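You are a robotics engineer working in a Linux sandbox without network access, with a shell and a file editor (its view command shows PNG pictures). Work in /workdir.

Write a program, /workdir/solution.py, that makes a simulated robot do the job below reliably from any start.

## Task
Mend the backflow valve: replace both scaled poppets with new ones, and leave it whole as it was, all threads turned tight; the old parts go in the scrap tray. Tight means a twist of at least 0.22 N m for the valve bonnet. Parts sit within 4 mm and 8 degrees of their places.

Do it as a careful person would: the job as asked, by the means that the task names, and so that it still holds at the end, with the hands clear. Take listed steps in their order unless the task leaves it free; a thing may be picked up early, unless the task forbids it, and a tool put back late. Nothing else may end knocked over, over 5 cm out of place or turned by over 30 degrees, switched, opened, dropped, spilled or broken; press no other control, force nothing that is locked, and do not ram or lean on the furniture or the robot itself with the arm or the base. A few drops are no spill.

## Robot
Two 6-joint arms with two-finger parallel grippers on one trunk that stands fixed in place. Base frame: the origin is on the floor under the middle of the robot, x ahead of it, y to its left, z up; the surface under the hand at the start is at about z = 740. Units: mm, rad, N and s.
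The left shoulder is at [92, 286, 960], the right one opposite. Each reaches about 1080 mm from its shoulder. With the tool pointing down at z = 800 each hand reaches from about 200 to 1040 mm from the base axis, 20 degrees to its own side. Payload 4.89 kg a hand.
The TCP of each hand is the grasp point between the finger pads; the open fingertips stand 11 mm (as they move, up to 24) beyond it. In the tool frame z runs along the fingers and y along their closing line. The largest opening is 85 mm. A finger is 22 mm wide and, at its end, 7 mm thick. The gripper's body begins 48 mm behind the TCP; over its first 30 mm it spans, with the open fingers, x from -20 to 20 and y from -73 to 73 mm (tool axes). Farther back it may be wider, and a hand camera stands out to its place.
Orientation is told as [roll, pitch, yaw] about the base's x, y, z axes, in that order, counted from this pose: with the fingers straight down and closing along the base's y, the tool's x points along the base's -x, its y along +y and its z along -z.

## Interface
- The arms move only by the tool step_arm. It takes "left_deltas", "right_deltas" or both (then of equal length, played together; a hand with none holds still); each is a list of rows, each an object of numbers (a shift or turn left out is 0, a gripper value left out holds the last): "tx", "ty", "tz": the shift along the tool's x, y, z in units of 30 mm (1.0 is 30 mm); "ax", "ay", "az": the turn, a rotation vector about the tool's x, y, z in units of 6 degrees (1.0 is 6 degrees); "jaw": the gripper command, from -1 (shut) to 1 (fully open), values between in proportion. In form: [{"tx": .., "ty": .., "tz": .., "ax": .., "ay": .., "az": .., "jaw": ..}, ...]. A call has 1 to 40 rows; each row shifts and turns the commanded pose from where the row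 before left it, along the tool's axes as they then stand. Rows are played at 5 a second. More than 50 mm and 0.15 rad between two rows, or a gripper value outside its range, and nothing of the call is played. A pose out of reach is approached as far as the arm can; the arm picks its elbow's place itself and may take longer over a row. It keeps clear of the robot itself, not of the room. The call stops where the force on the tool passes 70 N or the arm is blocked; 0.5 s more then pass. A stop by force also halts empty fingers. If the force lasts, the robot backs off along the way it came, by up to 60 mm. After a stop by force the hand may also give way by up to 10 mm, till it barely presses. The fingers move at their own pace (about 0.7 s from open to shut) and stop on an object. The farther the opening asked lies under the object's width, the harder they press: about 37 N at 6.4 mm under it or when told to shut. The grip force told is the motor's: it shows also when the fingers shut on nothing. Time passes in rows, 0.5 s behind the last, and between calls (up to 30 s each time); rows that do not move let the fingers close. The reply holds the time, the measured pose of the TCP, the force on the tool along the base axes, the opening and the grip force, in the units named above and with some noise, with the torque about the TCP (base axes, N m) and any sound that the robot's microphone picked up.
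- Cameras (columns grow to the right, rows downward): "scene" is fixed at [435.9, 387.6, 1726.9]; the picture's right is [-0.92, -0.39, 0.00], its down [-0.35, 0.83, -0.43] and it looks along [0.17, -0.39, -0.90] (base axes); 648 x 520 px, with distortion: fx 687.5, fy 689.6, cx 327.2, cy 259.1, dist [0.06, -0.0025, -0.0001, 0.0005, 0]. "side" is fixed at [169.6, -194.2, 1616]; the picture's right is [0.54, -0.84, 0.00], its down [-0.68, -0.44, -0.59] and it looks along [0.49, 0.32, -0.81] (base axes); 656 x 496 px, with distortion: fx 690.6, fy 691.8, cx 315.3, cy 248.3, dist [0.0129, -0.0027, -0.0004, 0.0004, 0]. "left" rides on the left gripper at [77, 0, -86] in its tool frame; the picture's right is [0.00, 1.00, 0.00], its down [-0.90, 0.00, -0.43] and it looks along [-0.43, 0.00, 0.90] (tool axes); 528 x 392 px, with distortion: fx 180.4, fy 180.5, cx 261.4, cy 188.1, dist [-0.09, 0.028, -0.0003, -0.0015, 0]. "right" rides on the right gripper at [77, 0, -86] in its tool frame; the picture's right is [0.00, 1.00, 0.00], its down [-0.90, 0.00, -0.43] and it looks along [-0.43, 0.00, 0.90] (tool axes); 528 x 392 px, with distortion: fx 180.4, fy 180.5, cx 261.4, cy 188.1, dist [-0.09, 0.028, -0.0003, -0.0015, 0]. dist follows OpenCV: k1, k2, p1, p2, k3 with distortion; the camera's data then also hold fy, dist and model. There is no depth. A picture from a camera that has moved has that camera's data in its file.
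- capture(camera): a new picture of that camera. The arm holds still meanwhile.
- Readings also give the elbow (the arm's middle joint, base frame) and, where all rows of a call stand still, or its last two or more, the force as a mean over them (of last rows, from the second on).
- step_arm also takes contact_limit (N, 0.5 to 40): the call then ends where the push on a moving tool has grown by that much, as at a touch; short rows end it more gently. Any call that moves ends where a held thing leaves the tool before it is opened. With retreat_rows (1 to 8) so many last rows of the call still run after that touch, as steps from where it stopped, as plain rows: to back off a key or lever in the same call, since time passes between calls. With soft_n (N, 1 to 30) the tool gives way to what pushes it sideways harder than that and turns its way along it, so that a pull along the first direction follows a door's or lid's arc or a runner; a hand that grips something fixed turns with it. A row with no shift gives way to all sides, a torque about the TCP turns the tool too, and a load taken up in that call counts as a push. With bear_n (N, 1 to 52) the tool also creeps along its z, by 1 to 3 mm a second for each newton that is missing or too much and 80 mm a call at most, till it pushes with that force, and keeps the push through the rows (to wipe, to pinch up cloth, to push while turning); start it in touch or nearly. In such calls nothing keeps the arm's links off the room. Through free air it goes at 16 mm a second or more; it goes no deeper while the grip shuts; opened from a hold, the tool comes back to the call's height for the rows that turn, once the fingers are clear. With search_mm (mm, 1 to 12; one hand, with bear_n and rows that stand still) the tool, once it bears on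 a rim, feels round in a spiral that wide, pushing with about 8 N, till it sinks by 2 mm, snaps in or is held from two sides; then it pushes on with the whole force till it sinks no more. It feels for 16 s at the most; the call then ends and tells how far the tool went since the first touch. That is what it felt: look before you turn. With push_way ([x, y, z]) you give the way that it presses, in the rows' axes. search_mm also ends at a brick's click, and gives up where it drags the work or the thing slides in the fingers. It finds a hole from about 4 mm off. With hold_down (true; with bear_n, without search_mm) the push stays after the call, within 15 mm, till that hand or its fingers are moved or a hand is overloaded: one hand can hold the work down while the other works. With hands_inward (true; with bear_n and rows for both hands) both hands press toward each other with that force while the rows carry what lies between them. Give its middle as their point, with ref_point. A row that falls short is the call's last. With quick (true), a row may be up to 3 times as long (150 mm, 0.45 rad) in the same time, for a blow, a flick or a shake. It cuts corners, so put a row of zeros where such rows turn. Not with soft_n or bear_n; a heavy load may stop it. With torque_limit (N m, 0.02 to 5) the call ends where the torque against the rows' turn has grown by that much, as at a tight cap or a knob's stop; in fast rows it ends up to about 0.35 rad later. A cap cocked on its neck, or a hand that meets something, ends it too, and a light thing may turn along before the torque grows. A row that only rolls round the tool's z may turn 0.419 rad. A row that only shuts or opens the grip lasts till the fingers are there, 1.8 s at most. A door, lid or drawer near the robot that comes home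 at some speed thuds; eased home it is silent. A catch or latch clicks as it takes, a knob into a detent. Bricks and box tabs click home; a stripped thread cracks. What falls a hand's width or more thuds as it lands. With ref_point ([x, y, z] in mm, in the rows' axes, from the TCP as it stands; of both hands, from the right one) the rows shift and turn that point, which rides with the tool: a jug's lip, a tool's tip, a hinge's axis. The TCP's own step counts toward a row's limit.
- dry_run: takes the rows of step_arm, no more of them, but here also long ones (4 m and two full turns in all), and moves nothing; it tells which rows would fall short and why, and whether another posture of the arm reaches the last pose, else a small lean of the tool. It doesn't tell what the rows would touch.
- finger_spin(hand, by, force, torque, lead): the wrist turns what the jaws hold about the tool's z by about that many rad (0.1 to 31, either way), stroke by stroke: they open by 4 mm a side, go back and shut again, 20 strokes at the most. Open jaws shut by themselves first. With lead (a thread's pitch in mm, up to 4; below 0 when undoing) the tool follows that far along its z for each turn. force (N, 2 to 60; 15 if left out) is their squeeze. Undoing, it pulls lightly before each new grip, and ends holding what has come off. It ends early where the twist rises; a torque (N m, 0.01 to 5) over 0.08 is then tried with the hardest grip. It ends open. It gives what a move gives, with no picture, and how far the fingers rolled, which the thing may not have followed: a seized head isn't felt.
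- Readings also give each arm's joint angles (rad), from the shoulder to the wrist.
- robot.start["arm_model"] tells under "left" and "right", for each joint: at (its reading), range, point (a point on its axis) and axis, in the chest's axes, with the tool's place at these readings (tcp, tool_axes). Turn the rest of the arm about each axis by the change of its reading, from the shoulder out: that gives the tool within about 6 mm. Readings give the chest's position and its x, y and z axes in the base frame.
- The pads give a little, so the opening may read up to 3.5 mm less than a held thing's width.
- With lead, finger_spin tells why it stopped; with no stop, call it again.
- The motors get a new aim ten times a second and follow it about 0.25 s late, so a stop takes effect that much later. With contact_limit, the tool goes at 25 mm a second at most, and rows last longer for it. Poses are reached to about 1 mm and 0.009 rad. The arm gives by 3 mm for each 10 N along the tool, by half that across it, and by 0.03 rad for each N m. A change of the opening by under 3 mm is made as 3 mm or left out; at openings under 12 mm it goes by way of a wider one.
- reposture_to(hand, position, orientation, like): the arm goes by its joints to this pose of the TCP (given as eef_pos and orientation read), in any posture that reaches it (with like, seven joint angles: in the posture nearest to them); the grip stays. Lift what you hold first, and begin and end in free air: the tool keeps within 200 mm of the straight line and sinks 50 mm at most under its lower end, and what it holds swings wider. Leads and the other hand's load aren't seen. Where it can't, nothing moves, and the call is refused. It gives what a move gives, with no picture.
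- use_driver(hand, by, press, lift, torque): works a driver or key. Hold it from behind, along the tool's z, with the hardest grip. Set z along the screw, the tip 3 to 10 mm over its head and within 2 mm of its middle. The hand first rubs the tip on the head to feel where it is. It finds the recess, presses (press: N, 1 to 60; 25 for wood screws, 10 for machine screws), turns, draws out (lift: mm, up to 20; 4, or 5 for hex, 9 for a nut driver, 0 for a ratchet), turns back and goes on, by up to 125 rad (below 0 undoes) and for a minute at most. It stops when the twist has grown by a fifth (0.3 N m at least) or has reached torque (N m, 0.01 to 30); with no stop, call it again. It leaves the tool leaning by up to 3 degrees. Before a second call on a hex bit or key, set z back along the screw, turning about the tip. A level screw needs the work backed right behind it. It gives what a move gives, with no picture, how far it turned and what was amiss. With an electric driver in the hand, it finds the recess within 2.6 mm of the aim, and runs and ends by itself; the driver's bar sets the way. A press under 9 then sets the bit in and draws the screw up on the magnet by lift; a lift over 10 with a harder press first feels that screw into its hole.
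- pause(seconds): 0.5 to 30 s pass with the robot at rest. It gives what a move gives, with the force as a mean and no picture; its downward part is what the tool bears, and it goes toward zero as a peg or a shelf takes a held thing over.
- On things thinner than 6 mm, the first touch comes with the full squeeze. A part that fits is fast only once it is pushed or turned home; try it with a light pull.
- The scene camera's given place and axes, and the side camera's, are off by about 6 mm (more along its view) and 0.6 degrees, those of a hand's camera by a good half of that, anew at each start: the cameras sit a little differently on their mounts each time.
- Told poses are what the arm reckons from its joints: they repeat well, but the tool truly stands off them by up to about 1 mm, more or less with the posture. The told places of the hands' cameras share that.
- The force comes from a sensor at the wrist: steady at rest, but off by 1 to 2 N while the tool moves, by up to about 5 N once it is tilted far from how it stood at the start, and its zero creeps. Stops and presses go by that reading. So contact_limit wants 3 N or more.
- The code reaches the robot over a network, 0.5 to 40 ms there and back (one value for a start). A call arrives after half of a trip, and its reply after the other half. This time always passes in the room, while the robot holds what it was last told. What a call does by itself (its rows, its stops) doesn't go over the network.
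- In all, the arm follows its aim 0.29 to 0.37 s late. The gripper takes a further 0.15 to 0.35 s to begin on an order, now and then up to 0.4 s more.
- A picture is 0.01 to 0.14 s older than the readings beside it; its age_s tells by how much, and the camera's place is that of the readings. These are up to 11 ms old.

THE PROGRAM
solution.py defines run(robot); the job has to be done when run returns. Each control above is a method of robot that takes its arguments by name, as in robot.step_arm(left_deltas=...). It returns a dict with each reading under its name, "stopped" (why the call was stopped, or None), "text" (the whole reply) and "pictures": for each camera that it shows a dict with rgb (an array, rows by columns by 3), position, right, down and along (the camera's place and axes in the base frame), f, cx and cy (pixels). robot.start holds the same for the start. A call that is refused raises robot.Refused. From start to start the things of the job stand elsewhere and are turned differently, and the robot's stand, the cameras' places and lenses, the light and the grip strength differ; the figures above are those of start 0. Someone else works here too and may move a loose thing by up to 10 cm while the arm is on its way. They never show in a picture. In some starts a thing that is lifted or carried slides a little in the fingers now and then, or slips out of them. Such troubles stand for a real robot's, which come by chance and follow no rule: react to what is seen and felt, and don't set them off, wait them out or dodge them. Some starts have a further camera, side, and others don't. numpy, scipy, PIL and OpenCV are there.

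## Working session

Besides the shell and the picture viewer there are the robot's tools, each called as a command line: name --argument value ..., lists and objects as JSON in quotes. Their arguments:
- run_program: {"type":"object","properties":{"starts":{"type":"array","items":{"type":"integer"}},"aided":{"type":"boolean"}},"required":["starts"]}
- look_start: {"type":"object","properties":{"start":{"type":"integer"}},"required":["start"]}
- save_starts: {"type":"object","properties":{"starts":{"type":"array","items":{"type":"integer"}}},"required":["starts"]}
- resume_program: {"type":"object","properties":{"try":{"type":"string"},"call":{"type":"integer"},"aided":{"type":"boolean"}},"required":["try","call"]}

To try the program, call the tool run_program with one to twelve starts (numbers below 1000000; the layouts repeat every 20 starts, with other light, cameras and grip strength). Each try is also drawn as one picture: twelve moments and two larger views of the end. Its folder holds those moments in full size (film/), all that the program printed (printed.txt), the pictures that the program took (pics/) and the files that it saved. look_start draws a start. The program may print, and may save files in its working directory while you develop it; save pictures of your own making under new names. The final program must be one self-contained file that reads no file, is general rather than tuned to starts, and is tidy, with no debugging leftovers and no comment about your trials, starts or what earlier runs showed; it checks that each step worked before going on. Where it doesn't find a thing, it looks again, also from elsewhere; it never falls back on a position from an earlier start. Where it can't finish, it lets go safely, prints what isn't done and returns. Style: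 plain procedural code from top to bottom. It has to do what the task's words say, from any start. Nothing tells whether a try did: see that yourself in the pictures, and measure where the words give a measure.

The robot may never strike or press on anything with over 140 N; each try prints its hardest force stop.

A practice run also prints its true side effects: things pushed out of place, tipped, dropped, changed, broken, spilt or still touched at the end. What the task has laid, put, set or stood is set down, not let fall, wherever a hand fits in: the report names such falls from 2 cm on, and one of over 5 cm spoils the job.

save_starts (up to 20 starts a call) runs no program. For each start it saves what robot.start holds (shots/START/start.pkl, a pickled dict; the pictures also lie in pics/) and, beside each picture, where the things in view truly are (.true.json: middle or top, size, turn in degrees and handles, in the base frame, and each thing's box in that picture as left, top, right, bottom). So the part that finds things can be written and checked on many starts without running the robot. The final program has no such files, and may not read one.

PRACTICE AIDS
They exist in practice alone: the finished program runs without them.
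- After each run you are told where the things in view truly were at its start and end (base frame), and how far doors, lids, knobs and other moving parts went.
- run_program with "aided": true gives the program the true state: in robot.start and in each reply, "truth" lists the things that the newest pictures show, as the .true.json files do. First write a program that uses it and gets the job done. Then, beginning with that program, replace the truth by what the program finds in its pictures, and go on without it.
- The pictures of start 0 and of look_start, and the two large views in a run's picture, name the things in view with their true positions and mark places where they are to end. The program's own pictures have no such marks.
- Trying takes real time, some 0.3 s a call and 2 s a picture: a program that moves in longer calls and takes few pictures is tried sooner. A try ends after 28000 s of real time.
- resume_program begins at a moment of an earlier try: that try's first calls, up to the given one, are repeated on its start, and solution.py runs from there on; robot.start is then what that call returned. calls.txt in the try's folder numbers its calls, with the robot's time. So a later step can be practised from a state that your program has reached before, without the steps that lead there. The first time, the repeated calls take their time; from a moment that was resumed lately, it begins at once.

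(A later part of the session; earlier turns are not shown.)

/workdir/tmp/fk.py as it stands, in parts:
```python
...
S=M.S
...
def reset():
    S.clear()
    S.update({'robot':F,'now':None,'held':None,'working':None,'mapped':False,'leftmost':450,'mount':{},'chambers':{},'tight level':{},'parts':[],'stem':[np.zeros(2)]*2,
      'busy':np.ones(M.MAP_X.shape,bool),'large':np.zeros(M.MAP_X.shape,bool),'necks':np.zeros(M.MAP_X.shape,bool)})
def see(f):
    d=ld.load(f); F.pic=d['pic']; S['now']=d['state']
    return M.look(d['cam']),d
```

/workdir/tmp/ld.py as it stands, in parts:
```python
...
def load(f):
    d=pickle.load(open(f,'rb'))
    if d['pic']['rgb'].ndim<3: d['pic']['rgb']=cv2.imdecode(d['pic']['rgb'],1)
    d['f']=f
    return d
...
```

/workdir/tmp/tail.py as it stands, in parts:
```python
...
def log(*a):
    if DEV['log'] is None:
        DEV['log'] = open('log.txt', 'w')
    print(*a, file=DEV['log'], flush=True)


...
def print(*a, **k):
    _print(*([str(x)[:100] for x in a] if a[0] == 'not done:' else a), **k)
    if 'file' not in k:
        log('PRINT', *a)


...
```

```bash
cd /workdir; sed -n 400,780p tmp/main.py
```

```text
    for reach in reaches:
        found = [edges(view, shape, q, reach, above) for view in views]
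        weights = np.concatenate([f[3] for f in found])

        def misfit(values):
            q[free] = values
            return np.concatenate([((project(view, placed(f[0], q)) - f[2]) * f[1]).sum(1) for view, f in zip(views, found)])

        errors = misfit(least_squares(lambda values: np.r_[misfit(values) * weights, 0.02 * (values - start)], q[free],
                                      loss='cauchy', f_scale=max(reach / 4, 0.7), x_scale='jac', max_nfev=12).x)
    return q, float(((np.abs(errors) < 0.9) & (weights > 0)).mean())


def free_entries(kind, q):
    if q[4] == 0 or q[4] == np.pi:
        return [0, 1, 3] if kind == 'bonnet' else [0, 1]
    return [0, 1, 3, 5] if kind == 'bonnet' else [0, 1, 3]


def centre_of(mask):
    moments = cv2.moments(mask.astype(np.uint8))
    return np.array([moments['m10'], moments['m01']]) / max(moments['m00'], 1)


def lay_over(view, kind, blob, visible, angles):
    """Rest a part with these angles on the table under the blob; give its overlap with it and its pose."""
    q = np.r_[0.0, 0.0, 0.0, angles]
    q[2] = TABLE - placed(corners(kind), q)[:, 2].min()
    level = placed([0, 0, KINDS[kind]['height'] / 2], q)[2]
    target = ground(view, centre_of(blob), level)[:2]
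    q[:2] = target - middle(kind, q)
    for step in range(3):
        whole = silhouette(view, [placed(points, q) for points in KINDS[kind]['shape']])
        mask = whole & visible
        if mask.sum() <= 0.35 * whole.sum():
            return 0.0, q
        if step < 2:
            q[:2] += target - ground(view, centre_of(mask), level)[:2]
    return (mask & blob).sum() / (mask | blob).sum(), q


def explain(view, kind, blob, visible):
    """The pose, standing or fallen, in which a part of this kind best matches the blob, and how well."""
    spec = KINDS[kind]
    turns = np.arange(6) * np.pi / 6 - np.pi / 2
    hexagon = (0, FLAT / 3, -FLAT / 3) if kind == 'bonnet' else (0,)
    attitudes = [[(a, 0, 0) for a in hexagon], [(a, spec['lying'][0], FLAT / 2) for a in turns]]
    if len(spec['shape']) > 1:
        attitudes.append([(a + np.pi, spec['lying'][0], FLAT / 2) for a in turns])
    if kind == 'bonnet':
        attitudes.append([(a, np.pi, 0) for a in hexagon])
    choices = [(0.0, None)]
    for angles in attitudes:
        overlap, q = max((lay_over(view, kind, blob, visible, a) for a in angles), key=lambda r: r[0])
        if overlap > 0.4:
            q, fit = refine([view], spec['shape'], q, free_entries(kind, q))
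            mask = silhouette(view, [placed(points, q) for points in spec['shape']]) & visible
            overlap = (mask & blob).sum() / (mask | blob).sum()
            if overlap > 0.45:
                choices.append((overlap + fit + 0.05 * (q[4] == 0), q))
    return max(choices, key=lambda c: c[0])


def find(view, kind):
    """The poses of all parts of a kind that this view shows on the table."""
    colour = KINDS[kind]['colour']
    rivals = [other for other in KINDS if other != kind and KINDS[other]['colour'] == colour]
    hidden = grow(silhouette(view, S['valve']), 1 if view['camera'] in SIDE else 6)
    visible = view['seen'] & ~hidden
    poses = []
    for blob in blobs(view, colour, hidden):
        overlap, q = lay_over(view, kind, blob, visible, (0, 0, 0))
        if overlap > 0.2 and 260 < q[0] < 950 and -620 < q[1] < S['leftmost']:
            score, q = explain(view, kind, blob, visible)
            if score > 1.05 and all(explain(view, other, blob, visible)[0] < score + 0.1 for other in rivals):
                poses.append(q)
    return poses


def sighting(view, part):
    """The part's pose in this view: the nearest of its kind that is not known to be another part."""
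    kind = part['kind']
    others = [middle(p['kind'], p['q']) for p in S['parts']
              if p is not part and not p['in valve'] and KINDS[p['kind']]['colour'] == KINDS[kind]['colour']]
    last = middle(kind, part['q'])
    choices = []
    for q in find(view, kind):
        distance = np.linalg.norm(middle(kind, q) - last)
        if all(np.linalg.norm(middle(kind, q) - other) > min(25, distance) for other in others):
            choices.append((distance, q))
    return min(choices, key=lambda c: c[0])[1] if choices else None


def viewpoints(xy, hand=None):
    """Views in search of a thing last seen at xy: from close by, from higher up, then all over the table."""
    for z in (CARRY, HIGH):
        travel(hand or hand_for(xy), xy, z)
        yield look(S['working'])
    rest(S['working'])
    for camera in S['fixed cameras']:
        yield look(camera)
    places = [(x, y) for x in (400, 580, 760) for y in (-480, -240, 0, 240, 480)]
    for place in sorted(places, key=lambda p: (hand_for(p) != hand_for(xy), np.linalg.norm(np.subtract(p, xy)))):
        if hand in (None, hand_for(place)):
            travel(hand_for(place), place, TABLE + 260)
            yield look(S['working'])


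def locate(part):
    """Find the part on the table and end with a hand above it; give that hand's view, or None."""
    kind = part['kind']
    for view in viewpoints(middle(kind, part['q'])):
        q = sighting(view, part)
        if q is None:
            continue
        xy = middle(kind, q)
        hand = hand_for(xy)
        if hand not in S['mount']:
            calibrate(hand)
        if view['camera'] != hand or np.linalg.norm(pose(hand)[0] - [*xy, CARRY]) > 20:
            travel(hand, xy)
            view = look(hand)
            q = sighting(view, part)
        if q is not None:
            part['q'] = q
            return view
    return None


def find_valve(view):
    """The valve's middle and the direction of its pipe, or None."""
    best = None
    for blob in blobs(view, BRASS, np.zeros_like(view['seen']), gap=7):
        points = ground(view, np.argwhere(blob)[:, ::-1], TABLE + 45)[:, :2]
        centre = points.mean(0)
        axes = np.linalg.eigh(np.cov(points.T))[1].T[::-1]
        spread = (points - centre) @ axes.T
        length, width = np.ptp(spread, axis=0)
        if 270 < length < 400 and 55 < width < 150 and (best is None or length > best[0]):
            centre = centre + axes[0] * (spread[:, 0].min() + spread[:, 0].max()) / 2
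            best = length, centre, axes[0] * np.sign(axes[0, 1])
    return best and best[1:]


def set_valve(centre, along):
    """Note where the valve is: boxes round its plate, its pipe and its chambers."""
    across = np.array([along[1], -along[0]])
    S['valve'] = [np.array([[*(centre + a * length * along + b * width * across), TABLE + z]
                            for a in (-1, 1) for b in (-1, 1) for z in (0, top)])
                  for length, width, top in ((138, 54, 10), (172, 26, 65), (52, 58, 50), (66, 27, 120))]
    offset = np.stack([MAP_X, MAP_Y], -1) - centre
    S['necks'] = (np.abs(offset @ along) < 72) & (np.abs(offset @ across) < 33)


def find_tray(view):
    """The middle of the tray's red and the best place on it for a poppet, or None."""
    red = from_above(view, coloured(view, RED), TABLE + 25) > 0.5
    room = CELL * cv2.distanceTransform(cv2.medianBlur(red.astype(np.uint8), 3), cv2.DIST_L2, 5)
    if room.max() < 30:
        return None
    best = np.unravel_index(np.argmax(np.minimum(room, 46) - 0.02 * MAP_Y * (room > 0) - 99 * (room < 30)), room.shape)
    return np.array([MAP_X[room > 20].mean(), MAP_Y[room > 20].mean()]), np.array([MAP_X[best], MAP_Y[best]])


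def see_cap(xy, level, yaws, spread=0):
    """The pose of the bonnet that sits at this level within spread of xy, seen from each of these yaws."""
    views = []
    for yaw in yaws:
        travel('left', xy + 25 * np.array([np.cos(yaw), np.sin(yaw)]), TABLE + 170, yaw, opening=85)
        views.append(look('left'))
    shifts = np.arange(-spread, spread + 1, 8)
    starts = [upright(xy + [dx, dy], level, yaw) for dx in shifts for dy in shifts for yaw in (0, FLAT / 3, -FLAT / 3)]
    free = [0, 1, 3] if spread else [3]
    q = max((refine(views, CAP, q, free, reaches=(6, 3)) for q in starts), key=lambda r: r[1])[0]
    q, fit = refine(views, CAP, q, [0, 1, 3])
    if fit < 0.45:
        raise Trouble('the hexagon of the bonnet is not seen')
    return q


# ---------------------------------------------------------------- getting ready

def match_marks(views, centre, reach):
    """Pairs of pixels at which two views show the same mark on the mat."""
    x, y = np.meshgrid(centre[0] + np.arange(-240, 241.0), centre[1] + np.arange(-280, 281.0), indexing='ij')
    maps, clear, pairs = [], [], []
    for view in views:
        grey = from_above(view, np.log(view['rgb'].sum(2) + 10), TABLE, x, y)
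        maps.append(cv2.GaussianBlur(grey, (0, 0), 1.2) - cv2.GaussianBlur(grey, (0, 0), 4))
        mat = from_above(view, cv2.medianBlur(view['mat'].astype(np.uint8), 5), TABLE, x, y)
        clear.append(np.pad(cv2.erode(mat, np.ones((41, 41)))[32:-32, 32:-32] > 0.5, 32))
    for a in range(len(views)):
        for b in range(a + 1, len(views)):
            marks = cv2.goodFeaturesToTrack(maps[a], 40, 0.02, 15, mask=(clear[a] & clear[b]).astype(np.uint8), blockSize=9)
            for j, i in [] if marks is None else marks[:, 0].astype(int):
                k = 14 + reach
                score = cv2.matchTemplate(maps[b][i - k:i + k + 1, j - k:j + k + 1],
                                          maps[a][i - 14:i + 15, j - 14:j + 15], cv2.TM_CCOEFF_NORMED)
                peak = np.unravel_index(score.argmax(), score.shape)
                if score.max() > 0.7 and 0 < min(peak) and max(peak) < 2 * reach:
                    cuts = score[peak[0] - 1:peak[0] + 2, peak[1]], score[peak[0], peak[1] - 1:peak[1] + 2]
                    shift = [n - reach + (c[0] - c[2]) / (2 * (c[0] - 2 * c[1] + c[2]) - 1e-9) for n, c in zip(peak, cuts)]
                    mark = np.array([x[i, j], y[i, j], TABLE])
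                    pairs.append((a, b, *project(views[a], mark), *project(views[b], mark + [*shift, 0])))
    return np.array(pairs).reshape(-1, 6)


def calibrate(hand):
    """Find how the hand's camera really sits: the marks on the mat must coincide in all its views."""
    for centre in ((450, 170 * SIDE[hand]), (430, 330 * SIDE[hand]), (480, 30 * SIDE[hand])):
        views = []
        for dx, dy, z, yaw in ((30, 0, 270, 0), (20, -70, 150, 0), (20, 70, 150, 0), (0, 0, 150, 1.57),
                               (0, 0, 150, -1.57), (90, 0, 150, 0)):
            place = [centre[0] + dx, centre[1] + dy]
            if not views:
                travel(hand, place, TABLE + z, opening=85)
            elif abs(yaw - yaw_of(hand)) > 0.7:
                twist(hand, yaw - yaw_of(hand))
            move(hand, [*place, TABLE + z], down(yaw))
            views.append(look(hand))
        mount = np.zeros(6)
        for reach in (16, 3):
            pairs = match_marks([remount(view, mount) for view in views], centre, reach)

            def gaps(m):
                gap = np.zeros((len(pairs), 3))
                for k, view in enumerate(remount(view, m) for view in views):
                    gap[pairs[:, 0] == k] += ground(view, pairs[pairs[:, 0] == k, 2:4], TABLE)
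                    gap[pairs[:, 1] == k] -= ground(view, pairs[pairs[:, 1] == k, 4:6], TABLE)
                return np.r_[gap[:, :2].ravel(), m / 10]

            mount = least_squares(gaps, mount, loss='soft_l1', f_scale=0.5).x
        if len(pairs) >= 40 and np.median(np.abs(gaps(mount))) < 0.5:
            S['mount'][hand] = mount
            return
    raise Unfinished('the %s camera could not be calibrated' % hand)


def survey():
    """With the arms aside, map the table and find the valve and the tray."""
    for hand in SIDE:
        rest(hand)
    scene = look('scene')
    S['mapped'] = True
    look('left')
    bare = cv2.erode((~S['busy']).astype(np.uint8), np.ones((9, 9))) > 0
    S['leftmost'] = MAP_Y[bare].max(initial=0) - 140      # keeps the forearm off the wall
    valve = tray = None
    for view in [scene] if find_valve(scene) and find_tray(scene) else viewpoints(np.array([600.0, 0.0])):
        valve, tray = valve or find_valve(view), tray or find_tray(view)
        if valve and tray:
            break
    else:
        raise Unfinished('the valve or the scrap tray was not found')
    set_valve(*valve)
    S['tray'] = tray[0]
    things = ~scene['mat'] & scene['seen'] & ~grow(coloured(scene, RED), 5) & ~grow(silhouette(scene, S['valve']), 10)
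    things = cv2.morphologyEx((from_above(scene, things) > 0.5).astype(np.uint8), cv2.MORPH_OPEN, np.ones((15, 15)))
    S['large'] = grow(things, 3)
    return scene, valve


def measure_chambers(centre, along):
    """Find the chambers by their bonnets; in views from opposite sides the camera's errors cancel."""
    level = TABLE + KINDS['bonnet']['seat'] - 3 * PITCH
    for attempt in range(3):
        try:
            yaws = np.array([0.5, -0.5]) * np.pi + 0.4 * attempt
            first = see_cap(centre - SPACING / 2 * along, level, yaws, 24 + 8 * attempt)[:2]
            second = see_cap(first + SPACING * along, level, yaws[::-1], 8)[:2]
        except Trouble as trouble:
            print(trouble)
            continue
        if abs(np.linalg.norm(second - first) - SPACING) < 1.5:
            S['chambers'] = [first, second]
            set_valve((first + second) / 2, (second - first) / SPACING)
            return
    raise Unfinished('the bonnets were not found')


# ---------------------------------------------------------------- taking and setting down

def crowding(p, R, opening, tops):
    """How many points of the hand, in this pose, may meet something on the table."""
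    fingers = [(x, side * (opening / 2 + y), z) for side in (-1, 1) for x in (-11, 0, 11)
               for y, z in ((1, 21), (8, 21), (14, 0), (22, -25), (32, -50))]
    camera = [(x, y, z) for x in (60, 77, 95) for y in (-22, 0, 22) for z in (-72, -100)]
    points = np.vstack([fingers, camera, solid(12, (45, -90), (45, -150), (55, -210), (60, -280))]) @ R.T + p
    return int((points[:, 2] < TABLE + at_cells(tops, points) - 1).sum())


def heights_round(view, part):
    """The map without the part itself."""
    own = grow(silhouette(view, [placed(points, part['q']) for points in KINDS[part['kind']]['shape']]), 2)
    return heights() * (from_above(view, own) < 0.5)


def grasp(hand, part, expected=None):
    """Shut the fingers on the part and note how it sits in them."""
    p, R = pose(hand)
    width = jaws(hand, 0)
    if width < 5 or (expected and abs(width - expected) > 3):
        jaws(hand, KINDS[part['kind']]['opening'])
        raise Trouble('the fingers did not close on the %s' % part['kind'])
    points = (placed(corners(part['kind']), part['q']) - p) @ R
    points[:, 1] -= (points[:, 1].min() + points[:, 1].max()) / 2
    S['held'] = dict(hand=hand, part=part, width=width, points=points)


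def holding_pose(target, R):
    """The TCP's place that puts the held part's lowest point at the target's level, its middle over it."""
    points = S['held']['points'] @ R.T
    return np.array(target) - [*points[:, :2].mean(0), points[:, 2].min()]


def release(hand, q, in_valve=False):
    held, S['held'] = S['held'], None
    held['part'].update({'q': q, 'in valve': in_valve})
    jaws(hand, max(KINDS[held['part']['kind']]['opening'], held['width'] + 17))


def free_spot(hand, R):
    """A bare place on the mat, on the near side of the valve, where the held part can be set down."""
    chamber = S['chambers'][S['held']['part']['chamber']]
    room = CELL * cv2.distanceTransform((~S['busy']).astype(np.uint8), cv2.DIST_L2, 5)
    tops = heights()
    wanted = chamber + [-150, 80 if hand == 'left' else -40]
    cost = np.hypot(MAP_X - wanted[0], MAP_Y - wanted[1]) + 12 * np.maximum(62 - room, 0)
    cost[(room < 40) | (MAP_X < 350) | (MAP_X > chamber[0] - 60) | (MAP_Y < -170) |
         (MAP_Y > (S['leftmost'] - 30 if hand == 'left' else 130))] = np.inf
    for _ in range(60):
        best = np.unravel_index(np.argmin(cost), cost.shape)
        if np.isinf(cost[best]):
            break
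        xy = np.array([MAP_X[best], MAP_Y[best]])
        p = holding_pose([*xy, TABLE + 3], R)
        if not crowding(p, R, S['held']['width'] + 17, tops) and (R[2, 2] < -0.99 or in_reach(hand, ([*p[:2], CARRY], R), (p, R))):
            return xy
        cost[np.hypot(MAP_X - xy[0], MAP_Y - xy[1]) < 25] = np.inf
    raise Trouble('there is no free place on the table')


def put_on_table(hand, yaw=0.0, lean=0.0):
    """Set the held part down on a place that a fresh picture shows to be bare."""
    part, R = S['held']['part'], down(yaw, lean)
    for _ in range(4):
        xy = free_spot(hand, R)
        travel(hand, xy + 30 * np.array([np.cos(yaw), np.sin(yaw)]), yaw=yaw)
        view = look(hand)
        if shows(view, view['mat'], [*xy, TABLE], 38) > 0.97:
            break
    else:
        raise Trouble('the places on the table were taken')
    p = holding_pose([*xy, TABLE], R)
    move(hand, [*p[:2], CARRY], R)
    move(hand, p + [0, 0, 22])
    move(hand, p - [0, 0, 12], touch=4)
    release(hand, upright(xy))
    move(hand, S['aim'][hand][0] - 45 * R[:, 2])
    rise(hand)
    q = sighting(look(hand), part)
    if q is not None:
        part['q'] = q
    return True


def stand_up(hand, part, view):
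    """Turn a fallen part a quarter turn toward upright, or first lay it where there is room for that."""
    q, spec = part['q'], KINDS[part['kind']]
    tops = heights_round(view, part)
    inverted = q[4] == np.pi
    point = placed([0, 0, 9 if inverted else spec['lying'][1]], q)
    opening = 70 if inverted else spec['width'] + 24
    azimuth = np.pi / 2 * SIDE[hand] if inverted else wrap(q[3])
    grasps = [(azimuth, 0.96, point, opening)] if 0.8 < abs(azimuth) < 2.0 else []
    grasps += [(yaw, 0.0, point, opening) for yaw in (azimuth, wrap(azimuth + np.pi)) if abs(yaw) < 2.0]
    grasps += [(yaw, 0.0, placed([0, 0, spec['height'] / 2], q), min(spec['height'] + 24, 85))
               for yaw in (wrap(azimuth + np.pi / 2), wrap(azimuth - np.pi / 2)) if abs(yaw) < 2.0 and not inverted]
    choices = []
    for rank, (yaw, lean, point, opening) in enumerate(grasps):
        R = down(yaw, lean)
```

```bash
cd /workdir; sed -n 780,1100p tmp/main.py
```

```text
        R = down(yaw, lean)
        depth = min(12, (point[2] - TABLE - 3 - 11 * np.sin(lean)) / np.cos(lean))
        p = point + (depth - 22) * R[:, 2]
        crowd = crowding(p, R, opening, tops) + crowding(p + [0, 0, 30], R, opening, tops)
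        if not lean or (not crowd and in_reach(hand, ([*p[:2], CARRY], R), (p, R))):
            choices.append((2 * crowd + rank, yaw, lean, p, opening))
    _, yaw, lean, p, opening = min(choices, key=lambda c: c[0])
    travel(hand, p[:2], yaw=yaw, opening=opening)
    move(hand, [*p[:2], CARRY], down(yaw, lean))
    move(hand, p + [0, 0, 65])
    if move(hand, p, touch=6):
        if pose(hand)[0][2] > p[2] + 16:
            raise Trouble('the fingers met something beside the fallen %s' % part['kind'])
        move(hand, S['aim'][hand][0] + [0, 0, 2])
    grasp(hand, part)
    rise(hand)
    if lean:
        put_on_table(hand, np.pi / 2 * np.sign(yaw), -min(q[4] - lean, 0.78))
    else:
        put_on_table(hand, yaw + wrap(np.pi / 2 - azimuth, np.pi) if abs(wrap(yaw - azimuth, np.pi)) > 0.1
                     else np.pi / 2 * (1 if yaw > 0 else -1))


def take_from_table(part):
    kind, spec = part['kind'], KINDS[part['kind']]
    for _ in range(6):
        view = locate(part)
        if view is None:
            part['in valve'] = True
            raise Trouble('the %s is not on the table' % kind)
        hand, q = view['camera'], part['q']
        if q[4] == 0:
            break
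        print('the %s has fallen over: standing it up' % kind)
        stand_up(hand, part, view)
    else:
        raise Trouble('the %s does not stand' % kind)
    tops = heights_round(view, part)
    yaws = wrap(q[3], FLAT) + FLAT * np.arange(-1, 2) if kind == 'bonnet' else np.arange(-3, 4) * np.pi / 6
    yaw = min(yaws, key=lambda a: abs(a) + crowding(q[:3] + [0, 0, spec['hold']], down(a), spec['opening'], tops))
    if abs(yaw) > 0.7:
        twist(hand, yaw - yaw_of(hand))
    move(hand, q[:3] + [0, 0, spec['height'] + 45], down(yaw), spec['opening'])
    close, fit = refine([look(hand)], spec['shape'], q, free_entries(kind, q))
    if fit < 0.45 or np.linalg.norm(close[:2] - q[:2]) > 5:
        raise Trouble('the %s is no longer where it was' % kind)
    part['q'] = close
    R = down(yaw + (wrap(close[3] - yaw, FLAT) if kind == 'bonnet' else 0))
    if move(hand, close[:3] + [0, 0, spec['hold']], R, touch=6) and pose(hand)[0][2] > TABLE + spec['hold'] + 4:
        raise Trouble('the fingers met something beside the %s' % kind)
    last, fit = refine([look(hand)], spec['shape'], close, [0, 1])
    if fit < 0.3 or np.linalg.norm(last[:2] - close[:2]) > 2.5:
        raise Trouble('the %s is no longer between the fingers' % kind)
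    grasp(hand, part, spec['width'])


def take_from_valve(part):
    hand, spec = 'left', KINDS[part['kind']]
    xy = S['chambers'][part['chamber']]
    part['q'] = upright(xy, TABLE + spec['seat'])
    travel(hand, xy, TABLE + 150, opening=spec['opening'])
    part['in valve'] = False
    if move(hand, [*xy, part['q'][2] + spec['hold']], touch=6):
        raise Trouble('the fingers met something over the chamber')
    grasp(hand, part, spec['width'])


def put_in_tray(hand):
    part = S['held']['part']
    for view in viewpoints(S['tray'] + [45, 0], hand):
        tray = find_tray(view)
        if tray and (view['camera'] != hand or np.linalg.norm(tray[0] - S['tray']) > 30):
            S['tray'] = tray[0]
            travel(hand, S['tray'] + [45, 0])
            tray = find_tray(look(hand))
        if tray:
            break
    else:
        raise Unfinished('the scrap tray was not found')
    floor = np.r_[tray[1], TABLE + 4]
    p = holding_pose(floor, down())
    travel(hand, p[:2], p[2] + 32)
    view = look(hand)
    if shows(view, coloured(view, RED), floor, 26) < 0.8:
        raise Trouble('the tray is no longer under the hand')
    if not move(hand, p - [0, 0, 8], touch=4) or pose(hand)[0][2] > p[2] + 12:
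        raise Trouble("the poppet did not come down on the tray's floor")
    release(hand, upright(floor))
    rise(hand)
    view = look(hand)
    return shows(view, coloured(view, RED), floor, 34) > 0.4


def put_in_valve(hand):
    """Lower the held poppet, spring or retainer to its seat, and check that it is there."""
    part = S['held']['part']
    kind, spec, index = part['kind'], KINDS[part['kind']], part['chamber']
    chamber = S['chambers'][index]
    p = holding_pose([*(chamber + S['stem'][index]), TABLE + spec['seat']], down())
    travel(hand, p[:2], p[2] + spec['entry'] - spec['seat'])
    move(hand, p + [0, 0, spec['entry'] - spec['seat'] - 4])
    move(hand, p - [0, 0, 5], touch=4)
    if pose(hand)[0][2] > p[2] + 15:
        S['now'] = S['robot'].step_arm(**{hand + '_deltas': [{}] * 3}, bear_n=5, search_mm=3)
        S['aim'][hand] = pose(hand)
        move(hand, pose(hand)[0] + [0, 0, 2])
        move(hand, [*pose(hand)[0][:2], p[2] - 5], touch=4)
    if abs(pose(hand)[0][2] - p[2]) > 3:
        rise(hand)
        put_on_table(hand)
        raise Trouble('the %s did not go home' % kind)
    release(hand, upright(chamber, TABLE + spec['seat']), in_valve=True)
    move(hand, [*chamber, TABLE + 157])
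    view = look(hand)
    stem, fit = refine([view], STEM, upright(chamber, TABLE + KINDS['new poppet']['seat']), [0, 1], above=52)
    if kind == 'retainer':
        return shows(view, coloured(view, BLUE), [*chamber, TABLE + 104], 13) > 0.3
    if fit > 0.45 and np.linalg.norm(stem[:2] - chamber) < 3:
        S['stem'][index] = stem[:2] - chamber
    return shows(view, coloured(view, WHITE), [*(chamber + S['stem'][index]), TABLE + 110], 4) > 0.5


# ---------------------------------------------------------------- the bonnets' threads

def feel_bonnet(chamber):
    """The level of the foot of the bonnet on this chamber, felt at its top with shut fingers, or None."""
    travel('left', chamber, TABLE + 165, opening=0)
    touched = move('left', [*chamber, TABLE + 116 + TIPS], touch=4)
    level = pose('left')[0][2] - TIPS - KINDS['bonnet']['height']
    move('left', [*chamber, TABLE + 165])
    return level if touched else None


def shut_on_hexagon():
    width = jaws('left', 0)
    if abs(width - KINDS['bonnet']['width']) > 2 or np.hypot(*S['now']['left_contact_force'][:2]) > 20:
        jaws('left', KINDS['bonnet']['opening'])
        raise Trouble('the fingers do not lie on the flats of the bonnet')


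def flats_back(way, angle=0.0):
    """The turn, by angle and whole flats, that leaves the wrist most room for a stroke this way (+1 undoes)."""
    low, high = wrist_room('left')
    return angle + FLAT * (np.ceil((low - angle) / FLAT) if way > 0 else np.floor((high - angle) / FLAT))


def grip_bonnet(part, level, way):
    """Come down round the hexagon of the bonnet on its neck, with the wrist wound back."""
    chamber = S['chambers'][part['chamber']]
    q = see_cap(chamber, level, [0])
    if np.linalg.norm(q[:2] - chamber) < 3:
        q[:2] = chamber
    move('left', [*q[:2], level + 100], opening=KINDS['bonnet']['opening'])
    turn = flats_back(way, q[3] - yaw_of('left'))
    yaw = yaw_of('left') + turn
    twist('left', turn)
    if move('left', [*q[:2], level + KINDS['bonnet']['hold']], down(yaw), touch=8):
        raise Trouble('the fingers met the top of the bonnet')
    shut_on_hexagon()


def wind_back(way):
    """Let go of the hexagon, turn back by whole flats and take it again."""
    jaws('left', KINDS['bonnet']['opening'])
    twist('left', flats_back(way))
    shut_on_hexagon()


def stroke(angle, limit, per_row=0.41):
    """Turn the gripped bonnet along its thread; tell whether the torque reached the limit."""
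    stopped = twist('left', angle, PITCH * angle / (2 * np.pi), per_row, torque_limit=limit)
    if abs(S['now']['left_grip_width'] - KINDS['bonnet']['width']) > 2:
        jaws('left', KINDS['bonnet']['opening'])
        raise Trouble('the fingers slipped round the hexagon')
    return stopped


def unscrew(part):
    """Undo the bonnet stroke by stroke, till a light pull lifts it."""
    level = feel_bonnet(S['chambers'][part['chamber']])
    if level is None:
        part['in valve'] = False
        raise Trouble('the bonnet is not on its neck')
    loose = level > part.setdefault('tight level', level) + 1
    grip_bonnet(part, level, 1)
    for count in range(9):
        p = S['aim']['left'][0]
        if not move('left', p + [0, 0, 8], touch=10):
            break
        move('left', p)
        if wrist_room('left')[1] < 1:
            wind_back(1)
        stroke(wrist_room('left')[1], 0.35 if count or loose else 3)
    else:
        jaws('left', KINDS['bonnet']['opening'])
        raise Trouble('the bonnet does not come off')
    p = pose('left')[0]
    part.update({'q': upright(p, p[2] - KINDS['bonnet']['hold'], yaw_of('left')), 'in valve': False})
    grasp('left', part)


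def screw_on(hand):
    """Set the held bonnet on its neck, feel that it sits true, turn it home and prove it tight."""
    part, spec = S['held']['part'], KINDS['bonnet']
    chamber = S['chambers'][part['chamber']]
    p = holding_pose([*chamber, TABLE + spec['seat']], down())
    travel(hand, p[:2], p[2] + spec['entry'] - spec['seat'])
    move(hand, p - [0, 0, 8], touch=5)
    if pose(hand)[0][2] > p[2] + 12:
        rise(hand)
        put_on_table(hand)
        raise Trouble('the bonnet did not come down on its neck')
    release(hand, upright(chamber, TABLE + spec['seat']), in_valve=True)
    level = feel_bonnet(chamber)
    if level is None or level > part['tight level'] + 3 * PITCH + 1.5:
        raise Trouble('the bonnet does not sit true on its neck')
    grip_bonnet(part, level, -1)
    to_go, torque = 2 * np.pi * (level - part['tight level']) / PITCH, 0.0
    for _ in range(14):
        if wrist_room(hand)[0] > -0.5:
            wind_back(-1)
        yaw, room = yaw_of(hand), wrist_room(hand)[0]
        if to_go > 2:
            stopped = stroke(max(room, 1.5 - to_go), 0.25)
        else:
            stopped = stroke(max(room, -1.5), 0.5, per_row=0.04)
        to_go += yaw_of(hand) - yaw
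        if stopped and to_go > 2 * np.pi:
            break
        if stopped:
            twist(hand, -0.02)
            to_go, torque = 0.0, S['now'][hand + '_torque'][2]
            if torque > TIGHT:
                break
    jaws(hand, spec['opening'])
    level = feel_bonnet(chamber)
    if torque < TIGHT or level is None or level > part['tight level'] + 1.2:
        raise Trouble('the bonnet did not turn home')
    print('bonnet %d is tight at %.2f N m' % (part['chamber'] + 1, torque))
    return True


# ---------------------------------------------------------------- the job

def transfer(part, put):
    """Take the part from wherever it is and put it away, beginning again after any mishap.

    The left hand does the work; the right one only brings it what lies too far off.
    """
    for _ in range(10):
        try:
            if not S['held']:
                if not part['in valve']:
                    take_from_table(part)
                elif part['kind'] == 'bonnet':
                    unscrew(part)
                else:
                    take_from_valve(part)
            if S['held']['hand'] == 'right':
                put_on_table('right')
            elif put('left'):
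                return
            else:
                print('the %s is not seen in its place' % part['kind'])
        except Trouble as trouble:
            print(trouble)
    raise Unfinished('the %s of chamber %d could not be handled' % (part['kind'], part['chamber'] + 1))


def prepare():
    """Find everything and measure the valve before it is opened."""
    scene, (centre, along) = survey()
    poppets = [q for q in find(scene, 'new poppet') if q[4] == 0]
    poppets += [upright(centre - along * (200 + 100 * k)) for k in range(2)]
    for kind in KINDS:
        for index in (0, 1):
            S['parts'].append({'kind': kind, 'chamber': index, 'in valve': kind != 'new poppet', 'q': poppets[index]})
    calibrate('left')
    measure_chambers(centre, along)
    for part in S['parts']:
        if part['kind'] == 'new poppet' and locate(part) is None:
            raise Unfinished('a new poppet was not found')


def leave():
    """Set down whatever is held and take the hands away."""
    try:
        if S['held']:
            put_on_table(S['held']['hand'])
        if S['working']:
            rest(S['working'])
    except (Trouble, S['robot'].Refused) as trouble:
        print('while clearing the hands:', trouble)


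def run(robot):
    S.clear()
    S.update({'robot': robot, 'now': robot.start, 'held': None, 'working': None, 'mapped': False, 'leftmost': REST['left'][1],
              'mount': {}, 'parts': [], 'stem': [np.zeros(2), np.zeros(2)],
              'busy': np.ones(MAP_X.shape, bool), 'large': np.zeros(MAP_X.shape, bool), 'necks': np.zeros(MAP_X.shape, bool),
              'fixed cameras': [camera for camera in robot.start['pictures'] if camera not in SIDE]})
    S['aim'] = {hand: pose(hand) for hand in SIDE}
    S['wanted'] = {hand: down() for hand in SIDE}
    steps = [('bonnet', put_on_table), ('retainer', put_on_table), ('spring', put_on_table), ('old poppet', put_in_tray),
             ('new poppet', put_in_valve), ('spring', put_in_valve), ('retainer', put_in_valve), ('bonnet', screw_on)]
    left_to_do = [(kind, index, put) for kind, put in steps for index in (0, 1)]
    try:
        prepare()
        while left_to_do:
            kind, index, put = left_to_do[0]
            transfer(next(p for p in S['parts'] if p['kind'] == kind and p['chamber'] == index), put)
            left_to_do.pop(0)
        print('the valve is mended')
    except (Unfinished, Trouble, robot.Refused) as reason:
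        print('stopped:', reason)
        print('not done:', '; '.join('%s %d: %s' % (kind, index + 1, put.__name__.replace('_', ' ')) for kind, index, put in left_to_do))
    leave()
```

```bash
cd /workdir; cat tmp/tail.py; cat tmp/mk.sh; cat tmp/fk.py; cat tmp/ld.py; cat tmp/u10.py
```

```text
# ================================================================ DEV
import pickle, traceback, time
DEV = {'n': 0, 'log': None, 'truth': None}
np.set_printoptions(suppress=True, precision=1, linewidth=200)


def log(*a):
    if DEV['log'] is None:
        DEV['log'] = open('log.txt', 'w')
    print(*a, file=DEV['log'], flush=True)


class Spy:
    def __init__(self, robot):
        self.r = robot
        self.start = robot.start
        self.Refused = robot.Refused
        self.calls = 0

    def __getattr__(self, name):
        def call(**kw):
            r = getattr(self.r, name)(**kw)
            self.calls += 1
            who = '>'.join(f.name for f in traceback.extract_stack()[:-1] if f.name in NAMES)
            if name == 'capture':
                DEV['n'] += 1
                pic = dict(r['pictures'][kw['camera']]); pic['rgb'] = cv2.imencode('.png', pic['rgb'])[1]
                tag = who.split('>')[-1]
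                pickle.dump({'pic': pic, 'state': {k: v for k, v in S['now'].items() if k != 'pictures'}, 'truth': r.get('truth'), 'cam': kw['camera'], 'who': who,
                             'mount': dict(S['mount']), 'held': S['held'], 'valve': S.get('valve')}, open('s%03d_%s.pkl' % (DEV['n'], tag), 'wb'))
                DEV['truth'] = r.get('truth')
                log('#%d' % self.calls, 'PIC', DEV['n'], kw['camera'], who)
            elif name == 'dry_run':
                log('#%d' % self.calls, 'DRY', r['text'][:100])
            else:
                h = 'right' if 'right_deltas' in kw else 'left'
                t = [l for l in r['text'].split('\n') if not l.startswith(('left_', 'right_', 'chest', 'clock')) and 'joints allow' not in l]
                log('#%d' % self.calls, who[-40:], h[0], r['clock'], 'p', r[h + '_eef_pos'], 'o', r[h + '_orientation'], 'j', r[h + '_joint angles'][6], 'F', r[h + '_contact_force'], 'T', r[h + '_torque'][2], 'w', r[h + '_grip_width'], '|',
                    ' / '.join(t).replace('the commanded pose now lies on', '..').replace('the force on the tool changed by as much as was asked', 'touch')[:160])
            return r
        return call


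NAMES = {'survey', 'calibrate', 'measure_chambers', 'see_cap', 'locate', 'put_on_table', 'stand_up', 'take_from_table', 'take_from_valve', 'put_in_tray', 'put_in_valve',
         'grip_bonnet', 'feel_bonnet', 'stroke', 'wind_back', 'unscrew', 'screw_on', 'leave', 'rest', 'grasp', 'release', 'travel', 'lose'}
TN = {'bonnet': 'valve bonnet', 'retainer': 'spring retainer', 'spring': 'valve spring', 'new poppet': 'poppet', 'old poppet': 'scaled poppet'}


def near(kind, xy):
    c = [t for t in DEV['truth'] or [] if t['name'] == TN[kind]]
    if not c:
        return ''
    t = min(c, key=lambda t: np.linalg.norm(np.array(t['centre'][:2]) - xy[:2]))
    return 'truth-d %s z %s tilt %s yaw %s' % (np.array(t['centre'][:2]) - xy[:2], t['centre'][2], t['tilt'], t['yaw'])


def spy(name, after):
    f = globals()[name]

    def g(*a, **k):
        r = f(*a, **k)
        after(r, *a, **k)
        return r
    g.__name__ = name
    globals()[name] = g


spy('sighting', lambda q, view, part: log('   SIGHT', part['kind'], part['chamber'], None if q is None else (q[:3], np.degrees(q[3:]), near(part['kind'], middle(part['kind'], q)))))
spy('see_cap', lambda r, *a: log('   CAP', r[:3], np.degrees(r[3]).round(1), near('bonnet', r)))
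spy('feel_bonnet', lambda r, c: log('   FEEL', r))
spy('survey', lambda r: log('   SURVEY', r[1][0], S['tray'], S['leftmost']))
spy('calibrate', lambda r, hand: log('   MOUNT', hand, S['mount'][hand]))
spy('measure_chambers', lambda r, *a: log('   CHAMBERS', np.array(S['chambers']).round(2).tolist()))
spy('refine', lambda r, views, shape, q, free, above=-1, reaches=None: log('   fit', r[0][:3], np.degrees(r[0][3:]), round(r[1], 2)) if traceback.extract_stack()[-3].name in ('take_from_table', 'put_in_valve', 'see_cap') else None)
spy('shows', lambda r, *a: log('   shows', round(float(r), 2)))
spy('match_marks', lambda r, *a: log('   marks', len(r)))
spy('put_in_valve', lambda r, hand: log('   INVALVE', r, S['stem']))
spy('grasp', lambda r, hand, part, e=None: log('   GRASP', part['kind'], part['chamber'], S['held']['width'], S['held']['points'].mean(0)))
_run = run
_print = print


def print(*a, **k):
    _print(*([str(x)[:100] for x in a] if a[0] == 'not done:' else a), **k)
    if 'file' not in k:
        log('PRINT', *a)


def short(*a, **k):
    print(*[str(x)[:150] for x in a], **k)


def run(robot):
    t0 = time.process_time()
    try:
        _run(Spy(robot))
    except Exception:
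        print(traceback.format_exc()[-900:])
    print('clock', S['now']['clock'], 'cpu', round(time.process_time() - t0), 'pics', DEV['n'])
#!/bin/bash
cd /workdir; cat tmp/main.py tmp/tail.py $1 > solution.py; python -c "import solution"
import sys,pickle,time,numpy as np,cv2,importlib
sys.path.insert(0,'/workdir/tmp')
import ld, main as M
S=M.S
CAL=pickle.load(open('/workdir/tmp/cal.pkl','rb'))
class Fake:
    def capture(self,camera): return {'pictures':{camera:self.pic}}
F=Fake()
def reset():
    S.clear()
    S.update({'robot':F,'now':None,'held':None,'working':None,'mapped':False,'leftmost':450,'mount':{},'chambers':{},'tight level':{},'parts':[],'stem':[np.zeros(2)]*2,
      'busy':np.ones(M.MAP_X.shape,bool),'large':np.zeros(M.MAP_X.shape,bool),'necks':np.zeros(M.MAP_X.shape,bool)})
def see(f):
    d=ld.load(f); F.pic=d['pic']; S['now']=d['state']
    return M.look(d['cam']),d
import pickle,glob,cv2,numpy as np
def load(f):
    d=pickle.load(open(f,'rb'))
    if d['pic']['rgb'].ndim<3: d['pic']['rgb']=cv2.imdecode(d['pic']['rgb'],1)
    d['f']=f
    return d
def files(s,tag='*',run='007'):
    return sorted(glob.glob(f'/workdir/runs/{run}_start{s}/s*_{tag}.pkl'))
def sheet(ims,cols,out,scale=1.0,labels=None):
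    ims=[cv2.resize(i,None,fx=scale,fy=scale,interpolation=cv2.INTER_CUBIC if scale>1 else cv2.INTER_AREA) for i in ims]
    h=max(i.shape[0] for i in ims); w=max(i.shape[1] for i in ims)
    rows=(len(ims)+cols-1)//cols
    G=np.zeros((rows*h,cols*w,3),np.uint8)
    for k,i in enumerate(ims):
        i=np.ascontiguousarray(i)
        if labels: cv2.putText(i,str(labels[k]),(3,13),0,0.45,(255,255,0),1)
        G[k//cols*h:k//cols*h+i.shape[0],k%cols*w:k%cols*w+i.shape[1]]=i
    cv2.imwrite(out,G[...,::-1])
from fk import *
import re,glob
ims=[];lab=[]
for s in (100,101,104,105,143,18):
    L=open(f'/workdir/runs/014_start{s}/log.txt').read()
    m=re.findall(r'PIC (\d+) left \S+see_cap\n   fit \[(.*?)\] \[(.*?)\] (\S+)\nPRINT the hex',L)
    for n,p,a,fit in m[:1]+m[-1:]:
        f=glob.glob(f'/workdir/runs/014_start{s}/s{int(n):03d}_*')[0]
        d=ld.load(f); reset(); S['mapped']=True; S['mount']=d['mount']; v,d=see(f)
        q=np.r_[np.array(p.split(),float),np.radians(np.array(a.split(),float))]
        u=M.project(v,q[:3]+[0,0,57]).astype(int); k=4
        im=cv2.resize(v['rgb'].astype(np.uint8)[u[1]-42:u[1]+42,u[0]-42:u[0]+42],None,fx=k,fy=k,interpolation=cv2.INTER_CUBIC)
        pts,nor,e,w=M.edges(v,M.CAP,q,1.5,-1)
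        for x in M.project(v,M.placed(pts,q)): cv2.circle(im,tuple(((x-u+42.5)*k).astype(int)),1,(0,0,255),-1)
        t=min([t for t in d['truth'] if t['name']=='valve bonnet'],key=lambda t:np.linalg.norm(np.array(t['centre'][:2])-q[:2]))
        ims.append(im); lab.append(f"{s} {fit} yaw {np.degrees(q[3]):.0f} true {(t['yaw']+120)%60-30:.0f} d{np.round(q[:2]-t['centre'][:2],1)}")
ld.sheet(ims,6,'c.png',0.85,lab)
```

```bash
cd /workdir/tmp; cat > v1.py <<'EOF'
from fk import *
import re,glob
# collect single-view cap pictures (grip_bonnet) with truth
items=[]
for d0 in sorted(glob.glob('/workdir/runs/01[34]_*')):
    L=open(d0+'/log.txt').read()
    ch=re.search(r'CHAMBERS (.*)',L)
    if not ch: continue
    ch=np.array(eval(ch.group(1)))
    for m in re.finditer(r'FEEL (\S+)\n(?:#.*\n)*?#\d+ PIC (\d+) left (\S*grip_bonnet>see_cap)',L):
        if m.group(1)=='None': continue
        f=glob.glob(f'{d0}/s{int(m.group(2)):03d}_*')[0]
        items.append((f,float(m.group(1)),ch))
print(len(items))
out=[]
for f,level,ch in items:
    d=ld.load(f); reset(); S['mapped']=True; S['mount']=d['mount']; v,d=see(f)
    p=np.array(d['state']['left_eef_pos'])
    c=ch[np.argmin(np.linalg.norm(ch-(p[:2]-[25,0]),axis=1))]
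    t=min([t for t in d['truth'] if t['name']=='valve bonnet'],key=lambda t:np.linalg.norm(np.array(t['centre'][:2])-c))
    out.append(dict(f=f,level=level,c=c,t=t,v={k:v[k] for k in ('camera','rgb','K','at','axes','ink','seen')}))
    print(f[14:], round(level,1), np.round(np.array(t['centre'])-[*c,level],1), t['tilt'], t['yaw'])
pickle.dump(out,open('caps.pkl','wb'))
EOF
python v1.py | head -120
```

```text
Traceback (most recent call last):
  File "/workdir/tmp/v1.py", line 9, in <module>
    ch=np.array(eval(ch.group(1)))
                ~~~~^^^^^^^^^^^^^
  File "<string>", line 1, in <module>
NameError: name 'right' is not defined
```

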